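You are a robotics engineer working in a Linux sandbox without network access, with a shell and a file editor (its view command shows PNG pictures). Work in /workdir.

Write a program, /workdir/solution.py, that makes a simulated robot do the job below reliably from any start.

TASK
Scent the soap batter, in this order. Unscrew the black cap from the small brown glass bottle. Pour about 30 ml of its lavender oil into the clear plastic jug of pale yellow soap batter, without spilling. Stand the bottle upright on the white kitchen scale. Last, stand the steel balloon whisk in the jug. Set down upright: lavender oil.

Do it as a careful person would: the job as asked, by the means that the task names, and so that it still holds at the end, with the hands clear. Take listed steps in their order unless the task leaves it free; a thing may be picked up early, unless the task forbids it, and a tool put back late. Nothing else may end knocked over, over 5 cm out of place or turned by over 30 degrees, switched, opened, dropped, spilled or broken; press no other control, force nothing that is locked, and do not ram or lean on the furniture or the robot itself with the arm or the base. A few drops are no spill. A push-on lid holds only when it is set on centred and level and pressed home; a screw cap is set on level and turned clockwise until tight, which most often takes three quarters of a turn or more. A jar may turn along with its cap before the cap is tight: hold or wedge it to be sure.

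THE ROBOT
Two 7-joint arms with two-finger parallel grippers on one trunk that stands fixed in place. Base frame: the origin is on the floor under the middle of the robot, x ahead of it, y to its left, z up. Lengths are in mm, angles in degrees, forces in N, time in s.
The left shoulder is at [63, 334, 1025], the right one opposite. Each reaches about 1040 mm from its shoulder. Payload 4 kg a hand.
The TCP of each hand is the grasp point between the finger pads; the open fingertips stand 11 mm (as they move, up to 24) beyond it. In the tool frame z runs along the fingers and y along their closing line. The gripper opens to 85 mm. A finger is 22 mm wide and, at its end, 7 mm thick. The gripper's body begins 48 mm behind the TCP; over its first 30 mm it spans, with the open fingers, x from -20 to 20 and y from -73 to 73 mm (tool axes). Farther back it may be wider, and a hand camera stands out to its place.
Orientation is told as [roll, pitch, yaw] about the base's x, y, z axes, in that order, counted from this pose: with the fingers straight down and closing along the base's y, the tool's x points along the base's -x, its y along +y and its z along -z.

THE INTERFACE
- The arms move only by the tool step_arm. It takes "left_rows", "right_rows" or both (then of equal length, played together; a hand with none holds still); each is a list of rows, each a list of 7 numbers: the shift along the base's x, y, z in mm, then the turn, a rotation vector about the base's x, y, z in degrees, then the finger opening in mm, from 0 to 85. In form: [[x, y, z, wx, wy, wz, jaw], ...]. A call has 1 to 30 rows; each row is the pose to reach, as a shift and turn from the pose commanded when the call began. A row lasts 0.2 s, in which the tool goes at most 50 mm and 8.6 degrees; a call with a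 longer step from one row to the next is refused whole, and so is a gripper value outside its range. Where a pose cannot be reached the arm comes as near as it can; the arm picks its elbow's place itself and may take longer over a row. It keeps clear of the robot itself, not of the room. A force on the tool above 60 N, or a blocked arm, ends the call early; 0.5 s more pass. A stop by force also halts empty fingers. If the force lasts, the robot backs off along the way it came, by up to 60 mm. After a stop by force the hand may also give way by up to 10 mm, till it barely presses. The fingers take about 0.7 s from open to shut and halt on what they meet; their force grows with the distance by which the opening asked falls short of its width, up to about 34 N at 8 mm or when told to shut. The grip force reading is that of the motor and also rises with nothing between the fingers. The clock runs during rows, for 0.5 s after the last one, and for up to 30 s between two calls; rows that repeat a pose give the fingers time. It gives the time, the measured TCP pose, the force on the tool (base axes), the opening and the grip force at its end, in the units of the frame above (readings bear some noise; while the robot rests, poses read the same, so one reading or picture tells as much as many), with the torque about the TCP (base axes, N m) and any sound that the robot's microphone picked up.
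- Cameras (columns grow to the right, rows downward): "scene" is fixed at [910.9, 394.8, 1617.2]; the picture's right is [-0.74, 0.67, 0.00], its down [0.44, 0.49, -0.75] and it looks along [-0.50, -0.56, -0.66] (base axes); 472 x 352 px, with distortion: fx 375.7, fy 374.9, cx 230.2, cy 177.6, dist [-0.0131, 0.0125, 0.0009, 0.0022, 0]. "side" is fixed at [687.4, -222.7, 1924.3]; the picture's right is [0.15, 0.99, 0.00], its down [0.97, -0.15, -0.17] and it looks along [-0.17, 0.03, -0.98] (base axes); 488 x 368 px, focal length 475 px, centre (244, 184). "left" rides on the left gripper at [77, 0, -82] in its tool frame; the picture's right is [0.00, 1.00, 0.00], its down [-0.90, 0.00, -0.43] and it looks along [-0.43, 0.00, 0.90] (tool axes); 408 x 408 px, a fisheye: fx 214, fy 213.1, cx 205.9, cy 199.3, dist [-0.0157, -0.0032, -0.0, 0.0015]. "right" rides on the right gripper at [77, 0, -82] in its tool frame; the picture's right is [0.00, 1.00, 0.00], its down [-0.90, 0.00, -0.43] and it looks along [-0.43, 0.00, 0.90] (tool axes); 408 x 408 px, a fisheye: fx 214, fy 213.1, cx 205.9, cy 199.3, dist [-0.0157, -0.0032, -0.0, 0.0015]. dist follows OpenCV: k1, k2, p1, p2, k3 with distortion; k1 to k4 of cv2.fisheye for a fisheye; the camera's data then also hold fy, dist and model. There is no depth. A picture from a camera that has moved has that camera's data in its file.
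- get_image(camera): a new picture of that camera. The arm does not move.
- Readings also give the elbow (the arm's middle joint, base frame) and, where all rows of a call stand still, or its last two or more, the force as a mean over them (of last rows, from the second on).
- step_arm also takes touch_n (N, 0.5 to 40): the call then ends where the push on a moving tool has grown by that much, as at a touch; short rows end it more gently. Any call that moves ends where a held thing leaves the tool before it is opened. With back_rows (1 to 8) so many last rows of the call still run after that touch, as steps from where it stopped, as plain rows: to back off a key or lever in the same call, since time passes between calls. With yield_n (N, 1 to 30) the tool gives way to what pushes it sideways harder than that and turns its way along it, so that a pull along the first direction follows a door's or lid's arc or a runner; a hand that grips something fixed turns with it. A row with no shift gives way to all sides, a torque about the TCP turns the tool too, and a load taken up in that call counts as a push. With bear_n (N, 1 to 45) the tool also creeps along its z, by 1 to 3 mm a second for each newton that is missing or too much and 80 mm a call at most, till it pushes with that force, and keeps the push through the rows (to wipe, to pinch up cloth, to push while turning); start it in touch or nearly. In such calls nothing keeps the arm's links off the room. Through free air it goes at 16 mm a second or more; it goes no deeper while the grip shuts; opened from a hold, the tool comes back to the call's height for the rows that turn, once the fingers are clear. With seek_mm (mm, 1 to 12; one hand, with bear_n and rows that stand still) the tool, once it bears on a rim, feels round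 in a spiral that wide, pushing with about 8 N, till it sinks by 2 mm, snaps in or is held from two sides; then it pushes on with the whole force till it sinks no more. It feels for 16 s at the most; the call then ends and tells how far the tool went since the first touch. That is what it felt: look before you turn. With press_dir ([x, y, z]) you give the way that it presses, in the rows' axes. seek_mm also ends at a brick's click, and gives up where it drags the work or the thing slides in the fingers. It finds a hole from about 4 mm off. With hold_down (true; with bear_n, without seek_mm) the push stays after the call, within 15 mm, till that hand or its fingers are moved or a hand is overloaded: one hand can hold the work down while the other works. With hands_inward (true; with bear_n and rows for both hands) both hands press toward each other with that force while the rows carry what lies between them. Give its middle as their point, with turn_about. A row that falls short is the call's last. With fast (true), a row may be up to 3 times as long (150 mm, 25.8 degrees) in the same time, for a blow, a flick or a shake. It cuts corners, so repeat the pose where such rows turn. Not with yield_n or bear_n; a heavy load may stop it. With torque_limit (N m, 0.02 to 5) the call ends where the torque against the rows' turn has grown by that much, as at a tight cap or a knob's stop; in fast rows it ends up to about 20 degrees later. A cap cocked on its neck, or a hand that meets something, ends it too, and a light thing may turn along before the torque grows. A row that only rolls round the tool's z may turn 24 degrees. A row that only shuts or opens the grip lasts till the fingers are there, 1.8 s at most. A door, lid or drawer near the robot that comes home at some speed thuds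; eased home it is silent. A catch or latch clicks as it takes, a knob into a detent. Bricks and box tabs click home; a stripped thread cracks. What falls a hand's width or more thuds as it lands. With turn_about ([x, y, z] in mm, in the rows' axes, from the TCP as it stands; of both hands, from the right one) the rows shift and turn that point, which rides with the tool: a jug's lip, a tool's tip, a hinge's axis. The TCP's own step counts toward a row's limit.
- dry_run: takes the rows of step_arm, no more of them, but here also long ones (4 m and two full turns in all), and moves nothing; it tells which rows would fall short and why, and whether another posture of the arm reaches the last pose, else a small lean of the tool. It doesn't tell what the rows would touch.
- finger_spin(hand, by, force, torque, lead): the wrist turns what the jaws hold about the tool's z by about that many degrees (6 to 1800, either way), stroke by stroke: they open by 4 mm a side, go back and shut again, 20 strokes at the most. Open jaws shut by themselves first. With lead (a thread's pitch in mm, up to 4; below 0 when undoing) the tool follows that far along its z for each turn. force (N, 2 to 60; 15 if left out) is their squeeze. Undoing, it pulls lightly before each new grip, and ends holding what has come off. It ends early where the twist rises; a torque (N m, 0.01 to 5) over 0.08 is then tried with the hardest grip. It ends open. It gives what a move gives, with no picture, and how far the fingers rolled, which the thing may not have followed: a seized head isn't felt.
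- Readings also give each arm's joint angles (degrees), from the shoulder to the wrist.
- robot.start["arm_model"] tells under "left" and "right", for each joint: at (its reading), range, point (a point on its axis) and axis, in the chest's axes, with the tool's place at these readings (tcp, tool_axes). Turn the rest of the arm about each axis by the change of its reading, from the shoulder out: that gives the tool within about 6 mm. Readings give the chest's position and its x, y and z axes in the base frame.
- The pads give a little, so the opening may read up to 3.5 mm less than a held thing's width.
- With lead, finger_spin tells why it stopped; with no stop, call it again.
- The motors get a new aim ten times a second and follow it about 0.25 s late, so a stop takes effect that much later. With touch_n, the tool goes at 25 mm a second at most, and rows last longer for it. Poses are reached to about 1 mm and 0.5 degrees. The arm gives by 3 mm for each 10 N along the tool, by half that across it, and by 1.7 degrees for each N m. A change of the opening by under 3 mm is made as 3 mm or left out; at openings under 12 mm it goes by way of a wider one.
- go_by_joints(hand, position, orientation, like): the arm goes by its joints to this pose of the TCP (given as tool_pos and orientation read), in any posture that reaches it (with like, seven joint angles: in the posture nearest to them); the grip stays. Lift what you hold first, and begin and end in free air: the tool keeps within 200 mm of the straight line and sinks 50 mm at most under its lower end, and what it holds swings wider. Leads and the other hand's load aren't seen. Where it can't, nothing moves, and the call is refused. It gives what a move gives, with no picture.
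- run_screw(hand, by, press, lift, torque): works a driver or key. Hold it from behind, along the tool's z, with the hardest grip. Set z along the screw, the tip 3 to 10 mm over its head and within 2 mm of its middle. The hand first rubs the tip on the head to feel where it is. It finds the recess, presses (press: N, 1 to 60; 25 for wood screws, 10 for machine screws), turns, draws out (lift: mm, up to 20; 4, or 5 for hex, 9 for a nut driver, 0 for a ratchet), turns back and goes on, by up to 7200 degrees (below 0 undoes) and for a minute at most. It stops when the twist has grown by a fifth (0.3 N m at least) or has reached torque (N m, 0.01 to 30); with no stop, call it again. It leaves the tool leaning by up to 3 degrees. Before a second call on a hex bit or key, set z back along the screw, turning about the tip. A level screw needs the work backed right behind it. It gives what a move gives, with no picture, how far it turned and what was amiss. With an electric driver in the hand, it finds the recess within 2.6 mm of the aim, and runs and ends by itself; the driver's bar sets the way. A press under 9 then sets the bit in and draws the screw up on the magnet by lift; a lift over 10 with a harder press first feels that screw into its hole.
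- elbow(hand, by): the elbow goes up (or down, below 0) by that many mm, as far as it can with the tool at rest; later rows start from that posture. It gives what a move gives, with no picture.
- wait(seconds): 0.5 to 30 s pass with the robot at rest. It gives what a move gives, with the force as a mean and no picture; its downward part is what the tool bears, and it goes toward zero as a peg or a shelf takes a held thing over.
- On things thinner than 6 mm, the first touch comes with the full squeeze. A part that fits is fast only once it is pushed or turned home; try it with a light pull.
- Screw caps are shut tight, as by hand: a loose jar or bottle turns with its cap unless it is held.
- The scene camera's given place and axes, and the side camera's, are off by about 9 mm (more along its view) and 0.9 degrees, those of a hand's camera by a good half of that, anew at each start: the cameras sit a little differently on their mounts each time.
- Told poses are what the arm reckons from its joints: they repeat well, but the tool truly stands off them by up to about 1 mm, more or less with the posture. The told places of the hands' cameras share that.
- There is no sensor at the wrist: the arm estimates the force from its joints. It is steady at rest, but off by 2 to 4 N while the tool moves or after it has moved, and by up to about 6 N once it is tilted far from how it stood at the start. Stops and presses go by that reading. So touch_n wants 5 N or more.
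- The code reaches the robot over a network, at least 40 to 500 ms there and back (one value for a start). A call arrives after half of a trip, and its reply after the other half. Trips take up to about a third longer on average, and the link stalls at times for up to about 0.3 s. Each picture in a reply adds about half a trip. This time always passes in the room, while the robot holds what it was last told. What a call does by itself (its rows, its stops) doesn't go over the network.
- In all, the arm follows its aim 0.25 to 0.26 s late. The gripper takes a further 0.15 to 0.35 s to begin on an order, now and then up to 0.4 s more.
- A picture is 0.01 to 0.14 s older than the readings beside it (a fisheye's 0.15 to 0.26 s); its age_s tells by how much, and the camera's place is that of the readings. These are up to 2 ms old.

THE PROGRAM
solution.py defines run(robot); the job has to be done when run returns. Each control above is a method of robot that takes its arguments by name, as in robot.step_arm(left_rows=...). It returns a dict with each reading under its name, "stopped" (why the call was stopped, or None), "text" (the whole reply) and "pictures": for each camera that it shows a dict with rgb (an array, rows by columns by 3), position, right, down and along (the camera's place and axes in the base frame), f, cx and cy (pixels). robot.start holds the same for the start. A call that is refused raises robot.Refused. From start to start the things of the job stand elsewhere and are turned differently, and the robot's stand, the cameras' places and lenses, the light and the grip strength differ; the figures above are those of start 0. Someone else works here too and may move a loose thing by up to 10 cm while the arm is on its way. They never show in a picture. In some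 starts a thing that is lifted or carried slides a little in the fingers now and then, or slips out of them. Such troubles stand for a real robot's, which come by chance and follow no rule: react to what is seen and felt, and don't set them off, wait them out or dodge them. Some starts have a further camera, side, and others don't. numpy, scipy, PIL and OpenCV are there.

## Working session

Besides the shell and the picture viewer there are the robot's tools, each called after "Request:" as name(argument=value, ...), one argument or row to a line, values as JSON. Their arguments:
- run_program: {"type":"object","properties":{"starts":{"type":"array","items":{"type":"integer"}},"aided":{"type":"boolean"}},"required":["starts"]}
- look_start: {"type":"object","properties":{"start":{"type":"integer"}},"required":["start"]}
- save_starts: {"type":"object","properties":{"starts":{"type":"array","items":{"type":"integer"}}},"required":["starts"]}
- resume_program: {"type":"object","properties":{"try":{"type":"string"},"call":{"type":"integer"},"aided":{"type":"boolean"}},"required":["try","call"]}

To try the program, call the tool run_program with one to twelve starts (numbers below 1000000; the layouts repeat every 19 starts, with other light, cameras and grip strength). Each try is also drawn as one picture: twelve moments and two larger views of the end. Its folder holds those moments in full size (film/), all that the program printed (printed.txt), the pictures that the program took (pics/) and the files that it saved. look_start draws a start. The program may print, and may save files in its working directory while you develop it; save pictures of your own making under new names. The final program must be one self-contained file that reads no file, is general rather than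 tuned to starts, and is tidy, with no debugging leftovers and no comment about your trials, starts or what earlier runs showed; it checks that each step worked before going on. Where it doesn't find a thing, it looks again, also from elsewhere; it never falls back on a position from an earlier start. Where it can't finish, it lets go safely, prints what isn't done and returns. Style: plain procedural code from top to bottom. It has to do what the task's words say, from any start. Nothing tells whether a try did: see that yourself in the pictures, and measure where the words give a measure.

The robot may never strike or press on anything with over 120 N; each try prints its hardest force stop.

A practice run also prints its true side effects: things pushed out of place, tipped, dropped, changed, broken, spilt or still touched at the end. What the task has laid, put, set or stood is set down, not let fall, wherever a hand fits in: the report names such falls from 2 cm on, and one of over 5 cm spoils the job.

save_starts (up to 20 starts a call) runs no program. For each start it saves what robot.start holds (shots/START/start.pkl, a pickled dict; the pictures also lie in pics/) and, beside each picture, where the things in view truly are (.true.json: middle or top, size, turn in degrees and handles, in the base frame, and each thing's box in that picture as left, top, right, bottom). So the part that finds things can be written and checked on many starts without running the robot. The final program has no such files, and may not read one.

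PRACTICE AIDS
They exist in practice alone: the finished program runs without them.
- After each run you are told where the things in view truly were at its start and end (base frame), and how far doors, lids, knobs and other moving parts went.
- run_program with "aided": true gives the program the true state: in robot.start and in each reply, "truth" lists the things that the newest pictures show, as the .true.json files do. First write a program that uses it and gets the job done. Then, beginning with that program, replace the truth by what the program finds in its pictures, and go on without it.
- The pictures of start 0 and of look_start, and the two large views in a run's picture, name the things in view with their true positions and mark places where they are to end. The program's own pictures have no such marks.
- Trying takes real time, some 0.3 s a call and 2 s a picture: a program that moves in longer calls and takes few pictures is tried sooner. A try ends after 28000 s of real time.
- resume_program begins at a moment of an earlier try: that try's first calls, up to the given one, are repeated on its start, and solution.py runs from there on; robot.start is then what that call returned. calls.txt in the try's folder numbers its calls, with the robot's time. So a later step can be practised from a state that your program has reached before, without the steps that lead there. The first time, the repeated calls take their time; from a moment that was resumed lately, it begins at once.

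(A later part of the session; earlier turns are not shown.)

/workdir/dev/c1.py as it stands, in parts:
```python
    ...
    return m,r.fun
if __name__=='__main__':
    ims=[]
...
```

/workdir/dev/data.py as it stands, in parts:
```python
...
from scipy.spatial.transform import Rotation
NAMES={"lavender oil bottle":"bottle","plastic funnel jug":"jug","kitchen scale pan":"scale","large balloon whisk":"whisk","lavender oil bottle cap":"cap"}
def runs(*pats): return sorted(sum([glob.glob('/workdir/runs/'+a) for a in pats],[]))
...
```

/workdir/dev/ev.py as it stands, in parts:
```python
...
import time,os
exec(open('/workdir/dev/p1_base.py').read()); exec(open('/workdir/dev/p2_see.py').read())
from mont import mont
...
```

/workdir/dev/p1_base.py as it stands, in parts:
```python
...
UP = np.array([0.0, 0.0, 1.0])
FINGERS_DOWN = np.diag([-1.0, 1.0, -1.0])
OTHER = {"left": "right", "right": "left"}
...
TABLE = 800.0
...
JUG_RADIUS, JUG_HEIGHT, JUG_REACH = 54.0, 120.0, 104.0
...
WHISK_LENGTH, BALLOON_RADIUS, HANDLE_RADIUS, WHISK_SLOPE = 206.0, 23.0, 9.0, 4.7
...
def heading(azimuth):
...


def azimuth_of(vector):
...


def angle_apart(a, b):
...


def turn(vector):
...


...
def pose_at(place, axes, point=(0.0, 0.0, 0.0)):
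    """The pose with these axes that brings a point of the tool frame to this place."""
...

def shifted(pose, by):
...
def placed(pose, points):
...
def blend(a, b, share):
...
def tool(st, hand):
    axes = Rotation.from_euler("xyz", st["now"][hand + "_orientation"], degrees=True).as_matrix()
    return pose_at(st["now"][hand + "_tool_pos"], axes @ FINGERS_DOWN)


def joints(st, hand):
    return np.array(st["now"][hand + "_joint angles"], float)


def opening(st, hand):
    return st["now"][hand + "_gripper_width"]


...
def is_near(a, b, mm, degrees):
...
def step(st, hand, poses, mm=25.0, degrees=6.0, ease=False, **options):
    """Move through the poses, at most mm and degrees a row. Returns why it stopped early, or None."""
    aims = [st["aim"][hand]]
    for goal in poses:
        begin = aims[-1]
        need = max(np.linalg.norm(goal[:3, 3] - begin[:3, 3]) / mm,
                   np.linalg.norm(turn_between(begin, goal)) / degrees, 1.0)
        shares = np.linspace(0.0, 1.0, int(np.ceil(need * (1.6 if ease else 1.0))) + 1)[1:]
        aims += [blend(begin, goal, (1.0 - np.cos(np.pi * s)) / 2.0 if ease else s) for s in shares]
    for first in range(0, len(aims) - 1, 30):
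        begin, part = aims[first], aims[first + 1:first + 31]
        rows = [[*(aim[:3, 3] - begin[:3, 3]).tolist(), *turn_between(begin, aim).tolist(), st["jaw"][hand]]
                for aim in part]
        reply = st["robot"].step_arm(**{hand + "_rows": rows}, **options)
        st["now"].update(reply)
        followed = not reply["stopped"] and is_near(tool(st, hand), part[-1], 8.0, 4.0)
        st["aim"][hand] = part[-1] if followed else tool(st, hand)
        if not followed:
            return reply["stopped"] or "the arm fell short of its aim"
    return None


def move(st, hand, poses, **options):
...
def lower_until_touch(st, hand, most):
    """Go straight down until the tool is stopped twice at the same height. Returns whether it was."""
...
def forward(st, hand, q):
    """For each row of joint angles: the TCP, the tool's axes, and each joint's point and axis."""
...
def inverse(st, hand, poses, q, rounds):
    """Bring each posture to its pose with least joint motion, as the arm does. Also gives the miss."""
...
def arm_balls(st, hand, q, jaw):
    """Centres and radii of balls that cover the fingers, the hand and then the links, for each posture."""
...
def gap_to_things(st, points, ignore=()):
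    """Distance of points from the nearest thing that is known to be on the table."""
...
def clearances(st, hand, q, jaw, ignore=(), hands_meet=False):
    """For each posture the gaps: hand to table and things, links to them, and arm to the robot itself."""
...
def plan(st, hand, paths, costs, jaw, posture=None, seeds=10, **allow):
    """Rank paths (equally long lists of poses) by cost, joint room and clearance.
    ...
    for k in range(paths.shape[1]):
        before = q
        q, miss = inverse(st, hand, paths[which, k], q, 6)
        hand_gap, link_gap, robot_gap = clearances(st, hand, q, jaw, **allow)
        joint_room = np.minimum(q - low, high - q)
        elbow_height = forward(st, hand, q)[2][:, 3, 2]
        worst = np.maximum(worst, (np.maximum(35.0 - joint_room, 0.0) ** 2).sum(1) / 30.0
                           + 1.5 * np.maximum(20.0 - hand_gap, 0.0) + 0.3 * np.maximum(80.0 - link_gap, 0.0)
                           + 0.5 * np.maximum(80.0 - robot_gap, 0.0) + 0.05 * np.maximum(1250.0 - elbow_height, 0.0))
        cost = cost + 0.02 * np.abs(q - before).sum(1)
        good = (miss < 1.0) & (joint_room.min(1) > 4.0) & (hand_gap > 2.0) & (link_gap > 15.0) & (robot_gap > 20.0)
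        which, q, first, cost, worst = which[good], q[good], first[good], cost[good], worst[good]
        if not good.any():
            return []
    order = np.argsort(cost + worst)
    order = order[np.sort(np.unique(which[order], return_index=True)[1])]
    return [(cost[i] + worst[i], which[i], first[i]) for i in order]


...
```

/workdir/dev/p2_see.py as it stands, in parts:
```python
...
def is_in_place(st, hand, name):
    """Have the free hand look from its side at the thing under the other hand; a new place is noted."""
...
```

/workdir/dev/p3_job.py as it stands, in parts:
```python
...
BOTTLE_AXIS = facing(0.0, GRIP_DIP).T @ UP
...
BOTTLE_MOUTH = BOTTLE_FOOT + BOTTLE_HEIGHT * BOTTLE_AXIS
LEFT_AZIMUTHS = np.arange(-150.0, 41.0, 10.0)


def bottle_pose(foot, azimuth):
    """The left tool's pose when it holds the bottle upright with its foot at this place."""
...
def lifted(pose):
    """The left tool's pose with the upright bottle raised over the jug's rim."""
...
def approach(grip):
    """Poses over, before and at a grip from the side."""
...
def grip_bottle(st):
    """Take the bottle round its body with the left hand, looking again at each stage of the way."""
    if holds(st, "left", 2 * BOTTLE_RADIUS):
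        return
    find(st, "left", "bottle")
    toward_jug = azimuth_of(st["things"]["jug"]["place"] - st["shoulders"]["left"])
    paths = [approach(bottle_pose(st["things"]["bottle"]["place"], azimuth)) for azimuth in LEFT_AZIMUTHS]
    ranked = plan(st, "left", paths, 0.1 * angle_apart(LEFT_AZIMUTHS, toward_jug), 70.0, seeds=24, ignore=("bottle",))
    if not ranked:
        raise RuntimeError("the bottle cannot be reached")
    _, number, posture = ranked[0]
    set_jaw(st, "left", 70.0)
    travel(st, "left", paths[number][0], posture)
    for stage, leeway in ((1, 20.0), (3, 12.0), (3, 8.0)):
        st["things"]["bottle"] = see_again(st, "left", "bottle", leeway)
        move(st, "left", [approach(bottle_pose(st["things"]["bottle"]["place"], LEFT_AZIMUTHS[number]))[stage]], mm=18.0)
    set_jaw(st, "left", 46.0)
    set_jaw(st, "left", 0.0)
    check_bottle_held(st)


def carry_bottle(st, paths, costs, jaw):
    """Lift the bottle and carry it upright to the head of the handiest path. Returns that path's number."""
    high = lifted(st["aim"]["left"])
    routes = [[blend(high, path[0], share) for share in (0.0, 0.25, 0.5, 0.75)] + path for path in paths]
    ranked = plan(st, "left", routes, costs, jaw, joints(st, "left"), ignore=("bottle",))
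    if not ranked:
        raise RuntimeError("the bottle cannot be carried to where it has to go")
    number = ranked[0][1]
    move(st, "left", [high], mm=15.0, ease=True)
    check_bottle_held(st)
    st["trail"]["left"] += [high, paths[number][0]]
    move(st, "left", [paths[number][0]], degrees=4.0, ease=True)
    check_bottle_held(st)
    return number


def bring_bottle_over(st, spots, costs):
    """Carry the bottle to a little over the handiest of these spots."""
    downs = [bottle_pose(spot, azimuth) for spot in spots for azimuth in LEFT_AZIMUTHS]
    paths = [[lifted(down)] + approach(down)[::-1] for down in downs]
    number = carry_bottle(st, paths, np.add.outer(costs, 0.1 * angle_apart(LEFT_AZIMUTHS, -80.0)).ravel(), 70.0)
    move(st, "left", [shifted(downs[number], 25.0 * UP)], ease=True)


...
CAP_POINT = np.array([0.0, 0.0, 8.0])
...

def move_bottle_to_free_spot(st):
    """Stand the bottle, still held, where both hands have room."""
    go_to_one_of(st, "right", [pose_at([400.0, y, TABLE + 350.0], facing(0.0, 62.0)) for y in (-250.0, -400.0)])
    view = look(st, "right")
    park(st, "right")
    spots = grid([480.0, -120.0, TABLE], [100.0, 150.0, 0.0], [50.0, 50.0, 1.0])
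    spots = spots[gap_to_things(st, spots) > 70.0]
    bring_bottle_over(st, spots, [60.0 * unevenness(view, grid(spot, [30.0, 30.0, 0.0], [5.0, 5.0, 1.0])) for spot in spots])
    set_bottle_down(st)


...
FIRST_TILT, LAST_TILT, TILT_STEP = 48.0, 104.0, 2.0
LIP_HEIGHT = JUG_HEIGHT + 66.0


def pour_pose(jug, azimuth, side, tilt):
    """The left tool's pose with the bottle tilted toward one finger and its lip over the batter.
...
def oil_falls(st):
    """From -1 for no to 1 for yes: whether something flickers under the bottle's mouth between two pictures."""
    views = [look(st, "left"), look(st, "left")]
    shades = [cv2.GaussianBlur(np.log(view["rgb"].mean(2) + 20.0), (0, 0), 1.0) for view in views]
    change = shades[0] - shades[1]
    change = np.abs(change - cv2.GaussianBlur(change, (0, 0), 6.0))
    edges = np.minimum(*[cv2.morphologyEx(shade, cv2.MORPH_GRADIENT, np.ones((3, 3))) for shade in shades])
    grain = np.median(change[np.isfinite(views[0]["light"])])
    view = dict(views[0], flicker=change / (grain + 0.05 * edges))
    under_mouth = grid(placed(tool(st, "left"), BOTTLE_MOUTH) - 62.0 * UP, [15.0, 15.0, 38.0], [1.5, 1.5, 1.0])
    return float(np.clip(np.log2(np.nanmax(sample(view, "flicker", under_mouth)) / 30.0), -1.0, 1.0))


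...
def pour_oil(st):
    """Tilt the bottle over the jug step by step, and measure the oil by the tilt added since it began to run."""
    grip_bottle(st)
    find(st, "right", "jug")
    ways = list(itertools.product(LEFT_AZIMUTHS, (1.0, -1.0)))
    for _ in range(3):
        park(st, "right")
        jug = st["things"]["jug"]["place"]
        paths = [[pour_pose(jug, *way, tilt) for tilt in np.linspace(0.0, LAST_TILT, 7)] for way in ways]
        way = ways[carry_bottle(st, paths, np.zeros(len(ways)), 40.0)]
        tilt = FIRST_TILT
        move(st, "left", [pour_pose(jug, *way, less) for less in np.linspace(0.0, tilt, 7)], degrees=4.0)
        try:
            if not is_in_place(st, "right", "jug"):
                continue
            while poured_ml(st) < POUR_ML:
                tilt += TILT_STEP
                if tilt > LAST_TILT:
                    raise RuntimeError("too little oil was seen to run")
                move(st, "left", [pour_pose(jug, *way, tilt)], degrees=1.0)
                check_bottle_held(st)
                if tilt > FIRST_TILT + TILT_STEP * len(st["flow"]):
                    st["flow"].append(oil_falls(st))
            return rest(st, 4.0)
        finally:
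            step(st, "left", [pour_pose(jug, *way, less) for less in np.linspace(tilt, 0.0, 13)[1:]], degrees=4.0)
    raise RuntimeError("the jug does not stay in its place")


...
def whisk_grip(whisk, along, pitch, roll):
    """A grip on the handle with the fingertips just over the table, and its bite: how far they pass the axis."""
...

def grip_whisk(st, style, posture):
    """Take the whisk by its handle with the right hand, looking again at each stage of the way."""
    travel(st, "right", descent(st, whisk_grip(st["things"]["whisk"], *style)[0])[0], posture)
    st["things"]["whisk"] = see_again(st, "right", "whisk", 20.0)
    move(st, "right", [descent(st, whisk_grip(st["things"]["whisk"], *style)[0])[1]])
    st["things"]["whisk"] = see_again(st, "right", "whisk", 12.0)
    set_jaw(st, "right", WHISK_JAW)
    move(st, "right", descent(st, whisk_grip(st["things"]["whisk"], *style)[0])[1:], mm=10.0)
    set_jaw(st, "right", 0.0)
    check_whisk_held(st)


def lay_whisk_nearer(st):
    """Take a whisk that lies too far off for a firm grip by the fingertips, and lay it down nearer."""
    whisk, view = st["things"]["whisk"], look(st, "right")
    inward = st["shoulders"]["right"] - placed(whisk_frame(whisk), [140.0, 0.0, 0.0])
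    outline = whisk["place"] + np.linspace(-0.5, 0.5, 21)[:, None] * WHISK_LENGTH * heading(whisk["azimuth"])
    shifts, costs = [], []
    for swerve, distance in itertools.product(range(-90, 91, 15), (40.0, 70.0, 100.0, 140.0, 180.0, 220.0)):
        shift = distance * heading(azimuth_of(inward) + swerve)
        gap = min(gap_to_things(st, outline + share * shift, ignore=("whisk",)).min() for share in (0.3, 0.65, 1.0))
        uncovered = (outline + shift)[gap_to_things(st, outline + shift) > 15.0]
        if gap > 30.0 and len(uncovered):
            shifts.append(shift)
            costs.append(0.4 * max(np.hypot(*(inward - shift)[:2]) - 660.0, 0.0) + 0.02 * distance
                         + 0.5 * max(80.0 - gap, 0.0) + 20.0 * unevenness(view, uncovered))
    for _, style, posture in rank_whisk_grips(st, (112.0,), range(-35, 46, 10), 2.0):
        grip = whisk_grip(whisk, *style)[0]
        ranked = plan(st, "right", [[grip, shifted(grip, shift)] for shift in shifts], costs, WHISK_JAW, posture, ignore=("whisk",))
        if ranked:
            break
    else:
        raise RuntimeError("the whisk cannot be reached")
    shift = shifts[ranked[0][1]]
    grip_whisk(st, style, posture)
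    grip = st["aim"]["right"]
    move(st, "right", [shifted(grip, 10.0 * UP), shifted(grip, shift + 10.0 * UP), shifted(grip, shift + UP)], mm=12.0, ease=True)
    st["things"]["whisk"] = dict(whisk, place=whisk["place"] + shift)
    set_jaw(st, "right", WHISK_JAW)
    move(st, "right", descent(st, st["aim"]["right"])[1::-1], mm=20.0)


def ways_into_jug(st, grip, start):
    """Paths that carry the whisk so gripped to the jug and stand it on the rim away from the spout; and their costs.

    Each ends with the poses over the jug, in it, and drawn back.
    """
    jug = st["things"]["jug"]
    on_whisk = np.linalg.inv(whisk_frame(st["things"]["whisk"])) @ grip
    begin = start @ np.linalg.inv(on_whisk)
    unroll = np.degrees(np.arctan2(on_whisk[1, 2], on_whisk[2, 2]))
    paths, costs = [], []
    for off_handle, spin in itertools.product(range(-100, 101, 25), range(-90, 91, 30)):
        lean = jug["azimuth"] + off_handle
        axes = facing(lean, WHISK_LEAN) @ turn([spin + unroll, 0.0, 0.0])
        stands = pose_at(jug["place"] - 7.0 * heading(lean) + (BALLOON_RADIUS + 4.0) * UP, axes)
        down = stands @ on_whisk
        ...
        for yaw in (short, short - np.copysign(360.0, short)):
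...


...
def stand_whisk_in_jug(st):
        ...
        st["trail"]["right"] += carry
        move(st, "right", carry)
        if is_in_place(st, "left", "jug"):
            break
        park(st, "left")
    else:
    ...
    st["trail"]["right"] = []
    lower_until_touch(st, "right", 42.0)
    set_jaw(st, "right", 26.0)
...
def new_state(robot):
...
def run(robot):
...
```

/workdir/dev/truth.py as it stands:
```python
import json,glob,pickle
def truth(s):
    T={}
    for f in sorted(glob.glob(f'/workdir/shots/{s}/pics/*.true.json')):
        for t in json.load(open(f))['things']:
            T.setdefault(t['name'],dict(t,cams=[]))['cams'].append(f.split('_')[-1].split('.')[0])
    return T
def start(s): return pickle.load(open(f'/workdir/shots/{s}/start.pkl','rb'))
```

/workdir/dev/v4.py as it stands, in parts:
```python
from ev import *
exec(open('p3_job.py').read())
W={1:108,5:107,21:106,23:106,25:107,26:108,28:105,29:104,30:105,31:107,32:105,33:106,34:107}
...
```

```bash
cd /workdir/dev; cat > fake.py <<'E'
import sys,time,traceback,os
os.environ['OMP_NUM_THREADS']='1'; os.environ['OPENBLAS_NUM_THREADS']='1'
from truth import truth,start as start_of
src=''.join(open(f).read() for f in ('p1_base.py','p2_see.py','p3_job.py')); open('/tmp/sol%d.py'%os.getpid(),'w').write(src)
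exec(compile(src,'/tmp/sol%d.py'%os.getpid(),'exec'))
np.set_printoptions(precision=0,suppress=True,linewidth=200)
NAMES={"lavender oil bottle":"bottle","plastic funnel jug":"jug","kitchen scale pan":"scale","large balloon whisk":"whisk"}
class Fake:
    class Refused(Exception): pass
    def __init__(s,n,moved,seed):
        s.start=start_of(n); s.st=new_state(s); s.q={h:joints(s.st,h) for h in OTHER}; s.w={h:85. for h in OTHER}; s.cmd={h:s.pose(h) for h in OTHER}
        s.W={}; s.held={h:None for h in OTHER}; s.t=0; s.notes=[]; s.capped=True; s.least={}
        for k,t in truth(n).items():
            if k in NAMES:
                m=NAMES[k]; p=np.array(t.get('centre',t.get('top'))); p[2]=TABLE; a=t['yaw']
                if m=='scale': a+=90; p-=18*heading(a)
                if m=='jug': p+=5*heading(a)
                s.W[m]={'place':p,'azimuth':a}
        s.moved=moved; s.rs=np.random.default_rng(seed*100+n)
    def pose(s,h):
        t,a,_,_=forward(s.st,h,s.q[h][None]); return pose_at(t[0],Rotation.from_matrix(a[0]).as_matrix())
    def reply(s,stopped=None):
        r={'stopped':stopped}
        for h in OTHER:
            P=s.pose(h); r[h+'_tool_pos']=P[:3,3]; r[h+'_orientation']=Rotation.from_matrix(P[:3,:3]@FINGERS_DOWN).as_euler('xyz',degrees=True); r[h+'_joint angles']=s.q[h]; r[h+'_gripper_width']=s.w[h]
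            if s.held[h] and s.held[h][0]!='cap': s.W[s.held[h][0]]['place']=placed(P,s.held[h][1])
            m=s.moved
            if m and (np.linalg.norm(P[:3,3]-s.W[m]['place'])<180 if m in('bottle','whisk') else s.held[h] and np.linalg.norm((P[:3,3]-s.W[m.rstrip('2')]['place'])[:2])<90 and (m!='jug2' or s.held[h][0]=='whisk') and s.held[h][0]!='cap'):
                m=m.rstrip('2')
                for _ in range(100):
                    p=s.W[m]['place']+s.rs.uniform(60,100)*heading(s.rs.uniform(0,360))
                    pts=p+np.linspace(-90,90,5)[:,None]*heading(s.W[m]['azimuth'])*(m!='bottle')
                    if p[0]>335 and pts[:,0].max()<900 and gap_to_things({'things':s.W},pts,ignore=(m,)).min()>(90 if m=='scale' else 45): s.W[m]['place']=p; s.notes.append(f'moved {m} {p}'); break
                s.moved=None
        return r
    def check(s,h):
        c,r=arm_balls(s.st,h,s.q[h][None],s.w[h])
        g=(gap_to_things({'things':{'jug':s.W['jug']}},c)-r).min()
        tag=[f.name for f in traceback.extract_stack() if 'sol' in f.filename][1:3]
        if g<s.least.get('g',99): s.least={'g':round(g),'at':tag[-1]}
    def step_arm(s,left_rows=None,right_rows=None,touch_n=None):
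        h='left' if left_rows else 'right'; rows=left_rows or right_rows; B=s.cmd[h]; s.t+=.2*len(rows)+.8; last=B
        for row in rows:
            G=pose_at(B[:3,3]+row[:3],turn(row[3:6])@B[:3,:3])
            if not is_near(G,last,50,8.6): raise s.Refused('long row')
            last=G
            if touch_n and s.held[h] and row[2]<0:
                n=s.held[h][0]; z=placed(G,s.held[h][1])[2]
                lim={'bottle':TABLE+18*(gap_to_things({'things':{'scale':s.W['scale']}},G[:3,3]*[1,1,0]+TABLE*UP)<=0),'cap':TABLE+15,'whisk':TABLE+(85 if G[2,0]>.5 else 0)}[n]
                if z<lim: s.cmd[h]=s.pose(h); return s.reply('touch')
            q,miss=inverse(s.st,h,G[None],s.q[h][None],6); s.q[h]=q[0]; s.cmd[h]=G; s.check(h)
            if miss[0]>8: s.cmd[h]=s.pose(h); return s.reply('fell short')
            if row[6]>0: s.w[h]=row[6]; s.held[h]=None
            elif not s.held[h]:
                n='bottle' if h=='left' else 'cap' if G[2,3]>TABLE+70 else 'whisk'
                s.w[h]={'bottle':38.8,'cap':27.5,'whisk':17}[n]; s.held[h]=(n,CAP_POINT if n=='cap' else placed(np.linalg.inv(G),s.W[n]['place']))
        return s.reply()
    def go_by_joints(s,hand,position,orientation,like):
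        s.t+=1.5+np.abs(s.q[hand]-like).max()/50
        s.q[hand]=np.array(like); s.cmd[hand]=s.pose(hand); return s.reply()
    def wait(s,seconds): s.t+=seconds; return s.reply()
    def get_image(s,camera): return {'pictures':{camera:None}}
def calibrate(st,h,p): st['mounts'][h]=pose_at([77,0,-82],np.eye(3)); return True
def look(st,h): return None
def best_match(st,v,name,near,reach,ruled_out=()):
    t=st['robot'].W[name]; p=t['place'].copy(); p[2]=near[2]
    return dict(t,place=p),float(np.abs(p-near).max()<reach)
def unevenness(v,p): return 0.
def standing_whisk_score(v,j): return 1.
def oil_falls(st): return 1. if (tool(st,'left')[:3,:3]@BOTTLE_AXIS)[2]<np.cos(np.radians(73)) else -1.
def spy(name):
    f=globals()[name]
    def g(st,*a):
        st['robot'].notes.append(name+(f'{a[0]} bite {whisk_grip(st["things"]["whisk"],*a[0])[1]:.1f}' if a else '')); return f(st,*a)
    globals()[name]=g
for n in('lay_whisk_nearer','move_bottle_to_free_spot','grip_whisk'): spy(n)
if __name__=='__main__':
    _p=print
    for n in eval(sys.argv[1]):
        R=Fake(n,sys.argv[2] if len(sys.argv)>2 else None,int(sys.argv[3]) if len(sys.argv)>3 else 0); t=time.time()
        print=lambda *a:R.notes.append(' '.join(map(str,a)).replace(', with about 30 ml of oil poured.',''))
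        run(R); _p(n,f'cpu {time.time()-t:.0f} t {R.t:.0f}',*R.least.values(),' | '.join(R.notes),flush=True)
E
(timeout 550 python fake.py "range(0,19,2)" > /tmp/a.txt 2>&1 & timeout 550 python fake.py "range(1,19,2)" > /tmp/b.txt 2>&1; wait); cat /tmp/a.txt /tmp/b.txt | cut -c1-420
```

```text
0 cpu 4 t 290 6 set_jaw grip_whisk(138.0, -10, 0.0) bite 10.2 | Done
2 cpu 3 t 290 1 set_jaw grip_whisk(138.0, -20, 0.0) bite 8.6 | Done
4 cpu 5 t 316 10 move lay_whisk_nearer | grip_whisk(112.0, -5, 12.0) bite 8.5 | grip_whisk(138.0, 0, 0.0) bite 10.3 | Done
6 cpu 4 t 290 10 move grip_whisk(138.0, 0, 6.0) bite 7.9 | Done
8 cpu 4 t 298 6 set_jaw grip_whisk(138.0, -10, 0.0) bite 10.2 | Done
10 cpu 5 t 314 10 move lay_whisk_nearer | grip_whisk(112.0, -5, -12.0) bite 8.5 | grip_whisk(138.0, 0, 0.0) bite 10.3 | Done
12 cpu 4 t 293 10 move grip_whisk(138.0, 10, 0.0) bite 8.7 | Done
14 cpu 4 t 305 8 move grip_whisk(138.0, 0, 0.0) bite 10.3 | Done
16 cpu 5 t 320 10 move lay_whisk_nearer | grip_whisk(112.0, 15, -12.0) bite 5.0 | grip_whisk(138.0, 0, 0.0) bite 10.3 | Done
18 cpu 3 t 295 -3 lower_until_touch grip_whisk(138.0, -20, 0.0) bite 8.6 | Done
1 cpu 4 t 296 10 move grip_whisk(138.0, 0, 0.0) bite 10.3 | Done
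3 cpu 7 t 379 10 move grip_whisk(138.0, 10, 0.0) bite 8.7 | Trouble in 'stand the whisk in the jug': fell short | grip_whisk(138.0, 10, 0.0) bite 8.7 | Done
5 cpu 4 t 292 8 set_jaw grip_whisk(138.0, -10, 6.0) bite 7.8 | Done
7 cpu 5 t 325 10 move lay_whisk_nearer | grip_whisk(112.0, -5, -20.0) bite 5.4 | grip_whisk(138.0, 0, 0.0) bite 10.3 | Done
9 cpu 5 t 315 10 move lay_whisk_nearer | grip_whisk(112.0, -5, 12.0) bite 8.5 | grip_whisk(138.0, 10, 0.0) bite 8.7 | Done
11 cpu 4 t 295 10 move grip_whisk(138.0, 0, 0.0) bite 10.3 | Done
13 cpu 5 t 317 8 move lay_whisk_nearer | grip_whisk(112.0, -25, 0.0) bite 10.1 | grip_whisk(138.0, 0, 0.0) bite 10.3 | Done
15 cpu 4 t 295 6 turn_cap_off grip_whisk(150.0, -10, 0.0) bite 9.2 | Done
17 cpu 5 t 330 10 move Trouble in 'pour the oil': the bottle cannot be carried to where it has to go | grip_whisk(138.0, 0, 0.0) bite 10.3 | Done
```

```bash
cd /workdir/dev; cat > f2.py <<'E'
import fake
from fake import *
n=int(sys.argv[1])
R=Fake(n,sys.argv[3] if len(sys.argv)>3 else None,int(sys.argv[4]) if len(sys.argv)>4 else 0)
ck=R.check; cnt=[0]
def check(h):
    ck(h); tag=[f.name for f in traceback.extract_stack() if 'sol' in f.filename][1:]
    cnt[0]+=1
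    if '/'.join(tag).startswith(sys.argv[2]) and cnt[0]%3==0: print('/'.join(tag),R.q[h],R.pose(h)[:3,3])
R.check=check
cb=fake.carry_bottle
def carry_bottle(st,paths,costs,jaw):
    print('carry from',joints(st,'left'),azimuth_of(tool(st,'left')[:3,2]),st['things'])
    q,m=inverse(st,'left',lifted(st['aim']['left'])[None],joints(st,'left')[None],6); print(q,m,clearances(st,'left',q,40,ignore=('bottle',)))
    return cb(st,paths,costs,jaw)
fake.carry_bottle=carry_bottle
run(R)
E
python f2.py 3 stand_whisk_in_jug/move | head -50; python f2.py 17 xx
```

```text
carry from [ 23.  54.  20. 114.  74. -76. -19.] -80.0000000000001 {'scale': {'place': array([430., 130., 800.]), 'azimuth': 0.0}, 'jug': {'place': array([353., -77., 800.]), 'azimuth': -93.0}, 'whisk': {'place': array([ 609., -236.,  800.]), 'azimuth': 54.0}, 'bottle': {'place': array([515., -17., 800.]), 'azimuth': 62.0}, 'cap': {'place': array([ 536., -135.,  800.]), 'azimuth': 0.0}}
[[ 25.  34.  23. 112.  86. -71. -40.]] [0.] (array([104.]), array([190.]), array([220.]))
carry from [ 30.  45.  15.  87. 114. -94. -42.] -130.00000000000193 {'scale': {'place': array([430., 130., 800.]), 'azimuth': 0.0}, 'jug': {'place': array([353., -77., 800.]), 'azimuth': -93.0}, 'whisk': {'place': array([ 609., -236.,  800.]), 'azimuth': 54.0}, 'bottle': {'place': array([515., -17., 800.]), 'azimuth': 62.0}, 'cap': {'place': array([ 536., -135.,  800.]), 'azimuth': 0.0}}
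[[ 30.  45.  15.  87. 114. -94. -42.]] [0.] (array([55.]), array([114.]), array([211.]))
stand_whisk_in_jug/move/step [ 26.  41.  46. 101. -54.  55. -80.] [ 570. -290.  848.]
stand_whisk_in_jug/move/step [ 27.  38.  49. 100. -50.  58. -83.] [ 563. -295.  884.]
stand_whisk_in_jug/move/step [ 30.  33.  52.  99. -45.  62. -87.] [ 553. -296.  928.]
stand_whisk_in_jug/move/step [ 32.  29.  54.  97. -41.  67. -91.] [ 543. -297.  971.]
stand_whisk_in_jug/move/step [ 34.  26.  56.  95. -38.  70. -94.] [ 536. -298. 1000.]
stand_whisk_in_jug/move/step [ 27.  32.  51.  82. -35.  80. -83.] [ 559. -306. 1011.]
stand_whisk_in_jug/move/step [ 24.  37.  48.  69. -30.  88. -73.] [ 582. -306. 1021.]
stand_whisk_in_jug/move/step [ 24.  40.  45.  59. -26.  93. -64.] [ 606. -293. 1031.]
stand_whisk_in_jug/move/step [ 27.  42.  43.  52. -21.  94. -54.] [ 623. -268. 1041.]
stand_whisk_in_jug/move/step [ 31.  43.  41.  49. -16.  93. -44.] [ 638. -236. 1050.]
stand_whisk_in_jug/move/step [ 39.  39.  40.  55. -10.  85. -35.] [ 634. -193. 1059.]
stand_whisk_in_jug/move/step [ 46.  34.  38.  64.  -4.  75. -26.] [ 624. -151. 1068.]
stand_whisk_in_jug/move/step [ 54.  28.  36.  75.   1.  63. -19.] [ 600. -110. 1075.]
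stand_whisk_in_jug/move/step [ 60.  19.  33.  87.   7.  51. -12.] [ 566.  -76. 1082.]
stand_whisk_in_jug/move/step [63. 11. 30. 98. 10. 39. -3.] [ 526.  -46. 1089.]
stand_whisk_in_jug/move/step [ 61.   2.  25. 109.   4.  28.  16.] [ 479.  -33. 1094.]
stand_whisk_in_jug/move/step [ 60.  -4.  28. 118. -25.  24.  58.] [ 433.  -27. 1098.]
stand_whisk_in_jug/move/step [ 67.  -8.  43. 123. -51.  33. 102.] [ 391.  -33. 1102.]
stand_whisk_in_jug/move/step [ 70.  -5.  60. 124. -61.  57. 131.] [ 357.  -47. 1104.]
stand_whisk_in_jug/move/step [ 59.  11.  70. 120. -64.  92. 155.] [ 328.  -65. 1106.]
stand_whisk_in_jug/move/step [ 43.  25.  62. 112. -61. 114. 171.] [ 316.  -86. 1106.]
Trouble in 'stand the whisk in the jug': fell short
stand_whisk_in_jug/move/step [ -18.   32.  -18.  106.   -6.   35. -119.] [ 531. -305.  859.]
stand_whisk_in_jug/move/step [ -19.   27.  -18.  105.   -6.   41. -119.] [ 523. -307.  899.]
stand_whisk_in_jug/move/step [ -20.   22.  -19.  103.   -7.   48. -119.] [ 513. -308.  942.]
stand_whisk_in_jug/move/step [ -21.   18.  -19.  100.   -8.   55. -119.] [ 503. -309.  986.]
stand_whisk_in_jug/move/step [ -19.   17.  -20.   96.   -4.   62. -119.] [ 497. -308. 1007.]
stand_whisk_in_jug/move/step [ -12.   19.  -21.   88.    6.   74. -119.] [ 490. -299. 1029.]
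stand_whisk_in_jug/move/step [  -3.   20.  -23.   83.   16.   82. -119.] [ 485. -278. 1050.]
stand_whisk_in_jug/move/step [   8.   21.  -25.   81.   26.   89. -119.] [ 476. -248. 1069.]
stand_whisk_in_jug/move/step [  18.   21.  -28.   83.   36.   93. -121.] [ 460. -208. 1085.]
stand_whisk_in_jug/move/step [  30.   21.  -30.   87.   45.   97. -124.] [ 434. -165. 1098.]
stand_whisk_in_jug/move/step [  42.   22.  -34.   93.   53.  101. -129.] [ 397. -120. 1107.]
stand_whisk_in_jug/move/step [  46.   23.  -35.   97.   55.  101. -133.] [ 383. -105. 1095.]
stand_whisk_in_jug/move/step [  46.   27.  -34.  102.   56.   97. -140.] [ 383. -105. 1050.]
stand_whisk_in_jug/move/step [  47.   31.  -33.  105.   57.   93. -146.] [ 383. -105. 1005.]
stand_whisk_in_jug/move/step [  51.   35.  -33.  105.   57.   93. -151.] [368. -91. 980.]
stand_whisk_in_jug/move/step [  53.   33.  -34.  101.   55.   97. -149.] [ 352.  -76. 1008.]
Done, with about 30 ml of oil poured.
carry from [  59.   60.  -16.   92.   94.   74. -147.] 9.999999999999993 {'scale': {'place': array([480., 130., 800.]), 'azimuth': 0.0}, 'jug': {'place': array([ 464., -336.,  800.]), 'azimuth': -20.0}, 'whisk': {'place': array([ 679., -112.,  800.]), 'azimuth': -19.0}, 'bottle': {'place': array([524., -97., 800.]), 'azimuth': 132.0}, 'cap': {'place': array([ 627., -220.,  800.]), 'azimuth': 0.0}}
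[[  58.   44.  -19.   91.   86.   76. -130.]] [0.] (array([137.]), array([201.]), array([119.]))
Trouble in 'pour the oil': the bottle cannot be carried to where it has to go
carry from [  54.   62.  -25.   92.   99.   81. -147.] 10.000000000000037 {'scale': {'place': array([480., 130., 800.]), 'azimuth': 0.0}, 'jug': {'place': array([ 464., -336.,  800.]), 'azimuth': -20.0}, 'whisk': {'place': array([ 679., -112.,  800.]), 'azimuth': -19.0}, 'bottle': {'place': array([524., -97., 800.]), 'azimuth': 132.0}, 'cap': {'place': array([ 627., -220.,  800.]), 'azimuth': 0.0}}
[[  52.   46.  -29.   90.   91.   82. -130.]] [0.] (array([137.]), array([201.]), array([138.]))
carry from [  40.   46.  -36.   96.  136.   36. -124.] -49.99999999997822 {'scale': {'place': array([480., 130., 800.]), 'azimuth': 0.0}, 'jug': {'place': array([ 464., -336.,  800.]), 'azimuth': -20.0}, 'whisk': {'place': array([ 679., -112.,  800.]), 'azimuth': -19.0}, 'bottle': {'place': array([524., -97., 800.]), 'azimuth': 132.0}, 'cap': {'place': array([ 627., -220.,  800.]), 'azimuth': 0.0}}
[[  40.   46.  -36.   96.  136.   36. -124.]] [0.] (array([55.]), array([193.]), array([181.]))
Done, with about 30 ml of oil poured.
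```

```bash
cd /workdir/dev; cat > ed.py <<'E'
class F:
    def __init__(s,f): s.f=f; s.s=open(f).read()
    def rep(s,a,b):
        assert s.s.count(a)==1,(a,s.s.count(a)); s.s=s.s.replace(a,b); open(s.f,'w').write(s.s)
    def between(s,a,b,new):
        i=s.s.index(a); j=s.s.index(b,i); s.s=s.s[:i]+new+s.s[j:]; open(s.f,'w').write(s.s)
p1,p2,p3=F('p1_base.py'),F('p2_see.py'),F('p3_job.py')
E
python - <<'E'
from ed import *
p1.rep('''                           + 0.5 * np.maximum(80.0 - robot_gap, 0.0) + 0.05 * np.maximum(1250.0 - elbow_height, 0.0))
''','''                           + 0.5 * np.maximum(80.0 - robot_gap, 0.0) + 0.05 * np.maximum(1250.0 - elbow_height, 0.0)
                           + np.maximum(np.abs(q - before)[:, :6].max(1) - 25.0, 0.0))
''')
p3.rep('''    toward_jug = azimuth_of(st["things"]["jug"]["place"] - st["shoulders"]["left"])
    paths = [approach(bottle_pose(st["things"]["bottle"]["place"], azimuth)) for azimuth in LEFT_AZIMUTHS]
    ranked = plan(st, "left", paths, 0.1 * angle_apart(LEFT_AZIMUTHS, toward_jug), 70.0, seeds=24, ignore=("bottle",))
    if not ranked:
        raise RuntimeError("the bottle cannot be reached")
    _, number, posture = ranked[0]
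''','''    paths = [approach(bottle_pose(st["things"]["bottle"]["place"], azimuth)) for azimuth in LEFT_AZIMUTHS]
    choices, pours = [], pour_paths(st)
    for cost, number, posture in plan(st, "left", paths, LEFT_COSTS, 70.0, seeds=24, ignore=("bottle",)):
        ranked = rank_carries(st, paths[number][-1], posture, pours, np.zeros(len(pours)), 40.0)
        if ranked:
            choices.append((cost + ranked[0][0], number, posture))
    if not choices:
        raise RuntimeError("the bottle cannot be gripped so that it can be poured from")
    _, number, posture = min(choices)
''')
p3.rep('''LEFT_AZIMUTHS = np.arange(-150.0, 41.0, 10.0)
''','''LEFT_AZIMUTHS = np.arange(-150.0, 41.0, 10.0)
LEFT_COSTS = 0.15 * angle_apart(LEFT_AZIMUTHS, -70.0)
''')
p3.rep('''def carry_bottle(st, paths, costs, jaw):''','''def rank_carries(st, start, posture, paths, costs, jaw):
    routes = [[blend(lifted(start), path[0], share) for share in (0.0, 0.25, 0.5, 0.75)] + path for path in paths]
    return plan(st, "left", routes, costs, jaw, posture, ignore=("bottle",))


def carry_bottle(st, paths, costs, jaw):''')
p3.rep('''    routes = [[blend(high, path[0], share) for share in (0.0, 0.25, 0.5, 0.75)] + path for path in paths]
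    ranked = plan(st, "left", routes, costs, jaw, joints(st, "left"), ignore=("bottle",))
''','''    ranked = rank_carries(st, high, joints(st, "left"), paths, costs, jaw)
''')
p3.rep('0.1 * angle_apart(LEFT_AZIMUTHS, -80.0)','LEFT_COSTS')
p3.rep('''LIP_HEIGHT = JUG_HEIGHT + 66.0
''','''LIP_HEIGHT = JUG_HEIGHT + 66.0
POUR_WAYS = list(itertools.product(LEFT_AZIMUTHS, (1.0, -1.0)))
''')
p3.rep('''def oil_falls(st):''','''def pour_paths(st):
    return [[pour_pose(st["things"]["jug"]["place"], *way, tilt) for tilt in np.linspace(0.0, LAST_TILT, 7)] for way in POUR_WAYS]


def oil_falls(st):''')
p3.rep('''    ways = list(itertools.product(LEFT_AZIMUTHS, (1.0, -1.0)))
    for _''','''    for _''')
p3.rep('''        jug = st["things"]["jug"]["place"]
        paths = [[pour_pose(jug, *way, tilt) for tilt in np.linspace(0.0, LAST_TILT, 7)] for way in ways]
        way = ways[carry_bottle(st, paths, np.zeros(len(ways)), 40.0)]
        tilt = FIRST_TILT
''','''        way = POUR_WAYS[carry_bottle(st, pour_paths(st), np.zeros(len(POUR_WAYS)), 40.0)]
        jug, tilt = st["things"]["jug"]["place"], FIRST_TILT
''')
p3.rep('(BALLOON_RADIUS + 4.0) * UP, axes)','(BALLOON_RADIUS + 1.0) * UP, axes)')
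p3.rep('lower_until_touch(st, "right", 42.0)','lower_until_touch(st, "right", 40.0)')
p3.rep('''        move(st, "right", carry)
        if is_in_place(st, "left", "jug"):
''','''        if not step(st, "right", carry) and is_in_place(st, "left", "jug"):
''')
p3.rep('''        raise RuntimeError("the jug does not stay in its place")
    move(st, "right", [shifted(down''','''        raise RuntimeError("the whisk could not be brought over the jug")
    move(st, "right", [shifted(down''')
E
cat > fk.sh <<'E'
(timeout 550 python fake.py "range(0,19,2)" $@ > /tmp/a.txt 2>&1 & timeout 550 python fake.py "range(1,19,2)" $@ > /tmp/b.txt 2>&1; wait); cat /tmp/a.txt /tmp/b.txt | cut -c1-380
E
sh fk.sh; for m in bottle whisk jug jug2 scale; do echo == $m; sh fk.sh $m | grep -E "Trouble|free_spot|Error|Not done| -[0-9]+ [a-z]"; done
```

```text
0 cpu 5 t 285 5 lower_until_touch grip_whisk(138.0, -10, 0.0) bite 10.2 | Done
2 cpu 4 t 291 0 set_jaw grip_whisk(138.0, -20, 0.0) bite 8.6 | Done
4 cpu 6 t 315 10 move lay_whisk_nearer | grip_whisk(112.0, -5, 12.0) bite 8.5 | grip_whisk(138.0, 0, 0.0) bite 10.3 | Done
6 cpu 5 t 290 10 move grip_whisk(138.0, 0, 6.0) bite 7.9 | Done
8 cpu 5 t 299 7 set_jaw grip_whisk(138.0, -10, 0.0) bite 10.2 | Done
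10 cpu 5 t 312 10 set_jaw lay_whisk_nearer | grip_whisk(112.0, -5, -12.0) bite 8.5 | grip_whisk(150.0, -10, 0.0) bite 9.2 | Done
12 cpu 5 t 293 10 move grip_whisk(138.0, 10, 0.0) bite 8.7 | Done
14 cpu 5 t 305 8 move grip_whisk(138.0, 0, 0.0) bite 10.3 | Done
16 cpu 6 t 320 10 move lay_whisk_nearer | grip_whisk(112.0, 15, -12.0) bite 5.0 | grip_whisk(138.0, 0, 0.0) bite 10.3 | Done
18 cpu 6 t 366 7 lower_until_touch grip_whisk(138.0, -20, 0.0) bite 8.6 | Trouble in 'stand the whisk in the jug': the left arm cannot reach a place to look from | grip_whisk(138.0, -10, -6.0) bite 7.8 | Done
1 cpu 5 t 286 10 move grip_whisk(150.0, 0, 0.0) bite 9.3 | Done
3 cpu 5 t 302 10 set_jaw grip_whisk(138.0, 0, 6.0) bite 7.9 | Done
5 cpu 4 t 290 10 move grip_whisk(150.0, -10, 6.0) bite 6.8 | Done
7 cpu 6 t 326 10 move lay_whisk_nearer | grip_whisk(112.0, -5, -20.0) bite 5.4 | grip_whisk(138.0, 0, 0.0) bite 10.3 | Done
9 cpu 5 t 314 10 move lay_whisk_nearer | grip_whisk(112.0, -5, 12.0) bite 8.5 | grip_whisk(138.0, 10, 0.0) bite 8.7 | Done
11 cpu 5 t 295 10 move grip_whisk(138.0, 0, 0.0) bite 10.3 | Done
13 cpu 6 t 317 8 move lay_whisk_nearer | grip_whisk(112.0, -25, 0.0) bite 10.1 | grip_whisk(138.0, 0, 0.0) bite 10.3 | Done
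15 cpu 5 t 293 6 turn_cap_off grip_whisk(150.0, -10, 0.0) bite 9.2 | Done
17 cpu 5 t 285 10 move grip_whisk(138.0, 0, 0.0) bite 10.3 | Done
== bottle
0 cpu 7 t 332 5 lower_until_touch moved bottle [675.  -2. 800.] | Trouble in 'unscrew the cap': the bottle is not seen where it was | move_bottle_to_free_spot | grip_whisk(138.0, -10, 0.0) bite 10.2 | Done
2 cpu 5 t 323 0 set_jaw moved bottle [516.  28. 800.] | Trouble in 'unscrew the cap': the bottle is not seen where it was | grip_whisk(138.0, -20, 0.0) bite 8.6 | Done
4 cpu 6 t 339 10 move moved bottle [429. -98. 800.] | Trouble in 'unscrew the cap': the bottle is not seen where it was | lay_whisk_nearer | grip_whisk(112.0, -5, 12.0) bite 8.5 | grip_whisk(138.0, 0, 0.0) bite 10.3 | Done
6 cpu 6 t 312 10 move moved bottle [476. -75. 800.] | Trouble in 'unscrew the cap': the bottle is not seen where it was | grip_whisk(138.0, 0, 6.0) bite 7.9 | Done
8 cpu 5 t 317 7 set_jaw moved bottle [421.  29. 800.] | Trouble in 'unscrew the cap': the bottle is not seen where it was | grip_whisk(138.0, -10, 0.0) bite 10.2 | Done
10 cpu 6 t 341 9 put_cap_down moved bottle [448.  27. 800.] | Trouble in 'unscrew the cap': the bottle is not seen where it was | lay_whisk_nearer | grip_whisk(112.0, -5, -12.0) bite 8.5 | grip_whisk(138.0, 0, 0.0) bite 10.3 | Done
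12 cpu 6 t 309 10 move moved bottle [ 587. -225.  800.] | Trouble in 'unscrew the cap': the bottle is not seen where it was | grip_whisk(138.0, 10, 0.0) bite 8.7 | Done
14 cpu 6 t 337 8 move moved bottle [422.  14. 800.] | Trouble in 'unscrew the cap': the bottle is not seen where it was | grip_whisk(138.0, 0, 0.0) bite 10.3 | Done
16 cpu 6 t 346 10 move moved bottle [406.  28. 800.] | Trouble in 'unscrew the cap': the bottle is not seen where it was | lay_whisk_nearer | grip_whisk(112.0, 15, -12.0) bite 5.0 | grip_whisk(138.0, 0, 0.0) bite 10.3 | Done
18 cpu 7 t 386 7 put_cap_down moved bottle [ 410. -189.  800.] | Trouble in 'unscrew the cap': the bottle is not seen where it was | grip_whisk(138.0, -20, 0.0) bite 8.6 | Trouble in 'stand the whisk in the jug': the left arm cannot reach a place to look from | grip_whisk(138.0, -10, -6.0) bite 7.8 | Done
1 cpu 7 t 316 10 move moved bottle [615. -58. 800.] | Trouble in 'unscrew the cap': the bottle is not seen where it was | grip_whisk(150.0, 0, 0.0) bite 9.3 | Done
3 cpu 5 t 341 10 move moved bottle [440. -25. 800.] | Trouble in 'unscrew the cap': the bottle is not seen where it was | move_bottle_to_free_spot | grip_whisk(150.0, 0, 0.0) bite 9.3 | Done
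5 cpu 5 t 320 10 move moved bottle [372. -75. 800.] | Trouble in 'unscrew the cap': the bottle is not seen where it was | grip_whisk(150.0, -10, 6.0) bite 6.8 | Done
7 cpu 8 t 360 9 set_jaw moved bottle [638. -48. 800.] | Trouble in 'unscrew the cap': the bottle is not seen where it was | lay_whisk_nearer | grip_whisk(112.0, -5, -20.0) bite 5.4 | grip_whisk(138.0, 0, 0.0) bite 10.3 | Done
9 cpu 6 t 333 10 move moved bottle [601.  34. 800.] | Trouble in 'unscrew the cap': the bottle is not seen where it was | lay_whisk_nearer | grip_whisk(112.0, -5, 12.0) bite 8.5 | grip_whisk(138.0, 10, 0.0) bite 8.7 | Done
11 cpu 7 t 317 10 move moved bottle [484. -87. 800.] | Trouble in 'unscrew the cap': the bottle is not seen where it was | grip_whisk(138.0, 0, 0.0) bite 10.3 | Done
13 cpu 7 t 347 8 move moved bottle [455.  79. 800.] | Trouble in 'unscrew the cap': the bottle is not seen where it was | lay_whisk_nearer | grip_whisk(112.0, -25, 0.0) bite 10.1 | grip_whisk(138.0, 0, 0.0) bite 10.3 | Done
15 cpu 6 t 307 7 put_cap_down moved bottle [ 483. -111.  800.] | Trouble in 'unscrew the cap': the bottle is not seen where it was | grip_whisk(150.0, -10, 0.0) bite 9.2 | Done
17 cpu 6 t 316 10 move moved bottle [574. -17. 800.] | Trouble in 'unscrew the cap': the bottle is not seen where it was | grip_whisk(138.0, 10, 0.0) bite 8.7 | Done
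== whisk
4 cpu 5 t 315 10 move lay_whisk_nearer | grip_whisk(112.0, -5, 12.0) bite 8.5 | moved whisk [ 704. -131.  800.] | Trouble in 'stand the whisk in the jug': the whisk is not seen where it was | grip_whisk(138.0, 10, 0.0) bite 8.7 | Done
6 cpu 6 t 310 10 move grip_whisk(138.0, 0, 6.0) bite 7.9 | moved whisk [ 730. -142.  800.] | Trouble in 'stand the whisk in the jug': the whisk is not seen where it was | grip_whisk(138.0, 0, 0.0) bite 10.3 | Done
8 cpu 5 t 321 0 set_jaw grip_whisk(138.0, -10, 0.0) bite 10.2 | moved whisk [ 800. -252.  800.] | Trouble in 'stand the whisk in the jug': the whisk is not seen where it was | grip_whisk(138.0, -20, 0.0) bite 8.6 | Done
10 cpu 6 t 336 10 move lay_whisk_nearer | grip_whisk(112.0, -5, -12.0) bite 8.5 | moved whisk [ 831. -176.  800.] | Trouble in 'stand the whisk in the jug': the whisk is not seen where it was | lay_whisk_nearer | grip_whisk(112.0, -5, -20.0) bite 5.4 | grip_whisk(138.0, 0, 0.0) bite 10.3 | Done
12 cpu 6 t 314 10 move grip_whisk(138.0, 10, 0.0) bite 8.7 | moved whisk [803. -81. 800.] | Trouble in 'stand the whisk in the jug': the whisk is not seen where it was | grip_whisk(138.0, 20, 0.0) bite 7.2 | Done
16 cpu 5 t 320 10 move lay_whisk_nearer | grip_whisk(112.0, 15, -12.0) bite 5.0 | moved whisk [ 789. -188.  800.] | Trouble in 'stand the whisk in the jug': the whisk is not seen where it was | grip_whisk(138.0, 0, -6.0) bite 7.9 | Done
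18 cpu 5 t 319 7 lower_until_touch grip_whisk(138.0, -20, 0.0) bite 8.6 | moved whisk [ 762. -324.  800.] | Trouble in 'stand the whisk in the jug': the whisk is not seen where it was | grip_whisk(138.0, -10, -6.0) bite 7.8 | Done
1 cpu 7 t 330 10 move grip_whisk(150.0, 0, 0.0) bite 9.3 | moved whisk [ 826. -362.  800.] | Trouble in 'stand the whisk in the jug': the whisk is not seen where it was | lay_whisk_nearer | grip_whisk(112.0, -5, -12.0) bite 8.5 | grip_whisk(138.0, 0, 0.0) bite 10.3 | Done
5 cpu 5 t 313 7 set_jaw grip_whisk(150.0, -10, 6.0) bite 6.8 | moved whisk [ 763. -228.  800.] | Trouble in 'stand the whisk in the jug': the whisk is not seen where it was | grip_whisk(138.0, -10, 6.0) bite 7.8 | Done
7 cpu 6 t 352 9 set_jaw lay_whisk_nearer | grip_whisk(112.0, -5, -20.0) bite 5.4 | moved whisk [ 865. -292.  800.] | Trouble in 'stand the whisk in the jug': the whisk is not seen where it was | lay_whisk_nearer | grip_whisk(112.0, -5, -20.0) bite 5.4 | grip_whisk(138.0, 0, 0.0) bite 10.3 | Done
9 cpu 5 t 334 10 move lay_whisk_nearer | grip_whisk(112.0, -5, 12.0) bite 8.5 | moved whisk [ 798. -100.  800.] | Trouble in 'stand the whisk in the jug': the whisk is not seen where it was | lay_whisk_nearer | grip_whisk(112.0, -5, 12.0) bite 8.5 | grip_whisk(138.0, 10, 0.0) bite 8.7 | Done
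13 cpu 6 t 341 -1 lay_whisk_nearer lay_whisk_nearer | grip_whisk(112.0, -25, 0.0) bite 10.1 | moved whisk [802. -12. 800.] | Trouble in 'stand the whisk in the jug': the whisk is not seen where it was | lay_whisk_nearer | grip_whisk(112.0, -35, 0.0) bite 8.8 | grip_whisk(150.0, -10, 0.0) bite 9.2 | Done
== jug
0 cpu 10 t 514 29 move moved jug [ 521. -551.  800.] | Trouble in 'pour the oil': the right arm cannot reach a place to look from | Trouble in 'pour the oil': the right arm cannot reach a place to look from | Trouble in 'pour the oil': the right arm cannot reach a place to look from | Trouble in 'pour the oil': the right arm cannot reach a place to look from | Trouble in 'pour 
18 cpu 6 t 378 7 lower_until_touch moved jug [ 462. -412.  800.] | grip_whisk(138.0, -20, 0.0) bite 8.6 | Trouble in 'stand the whisk in the jug': the left arm cannot reach a place to look from | grip_whisk(138.0, -10, -6.0) bite 7.8 | Done
11 cpu 11 t 507 30 move moved jug [ 353. -489.  800.] | Trouble in 'pour the oil': the right arm cannot reach a place to look from | Trouble in 'pour the oil': the right arm cannot reach a place to look from | Trouble in 'pour the oil': the right arm cannot reach a place to look from | Trouble in 'pour the oil': the right arm cannot reach a place to look from | Trouble in 'pour
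== jug2
18 cpu 6 t 366 7 lower_until_touch grip_whisk(138.0, -20, 0.0) bite 8.6 | moved jug [ 424. -296.  800.] | Trouble in 'stand the whisk in the jug': the left arm cannot reach a place to look from | grip_whisk(138.0, -10, -6.0) bite 7.8 | Done
== scale
18 cpu 6 t 381 7 lower_until_touch moved scale [500. 275. 800.] | grip_whisk(138.0, -20, 0.0) bite 8.6 | Trouble in 'stand the whisk in the jug': the left arm cannot reach a place to look from | grip_whisk(138.0, -10, -6.0) bite 7.8 | Done
```

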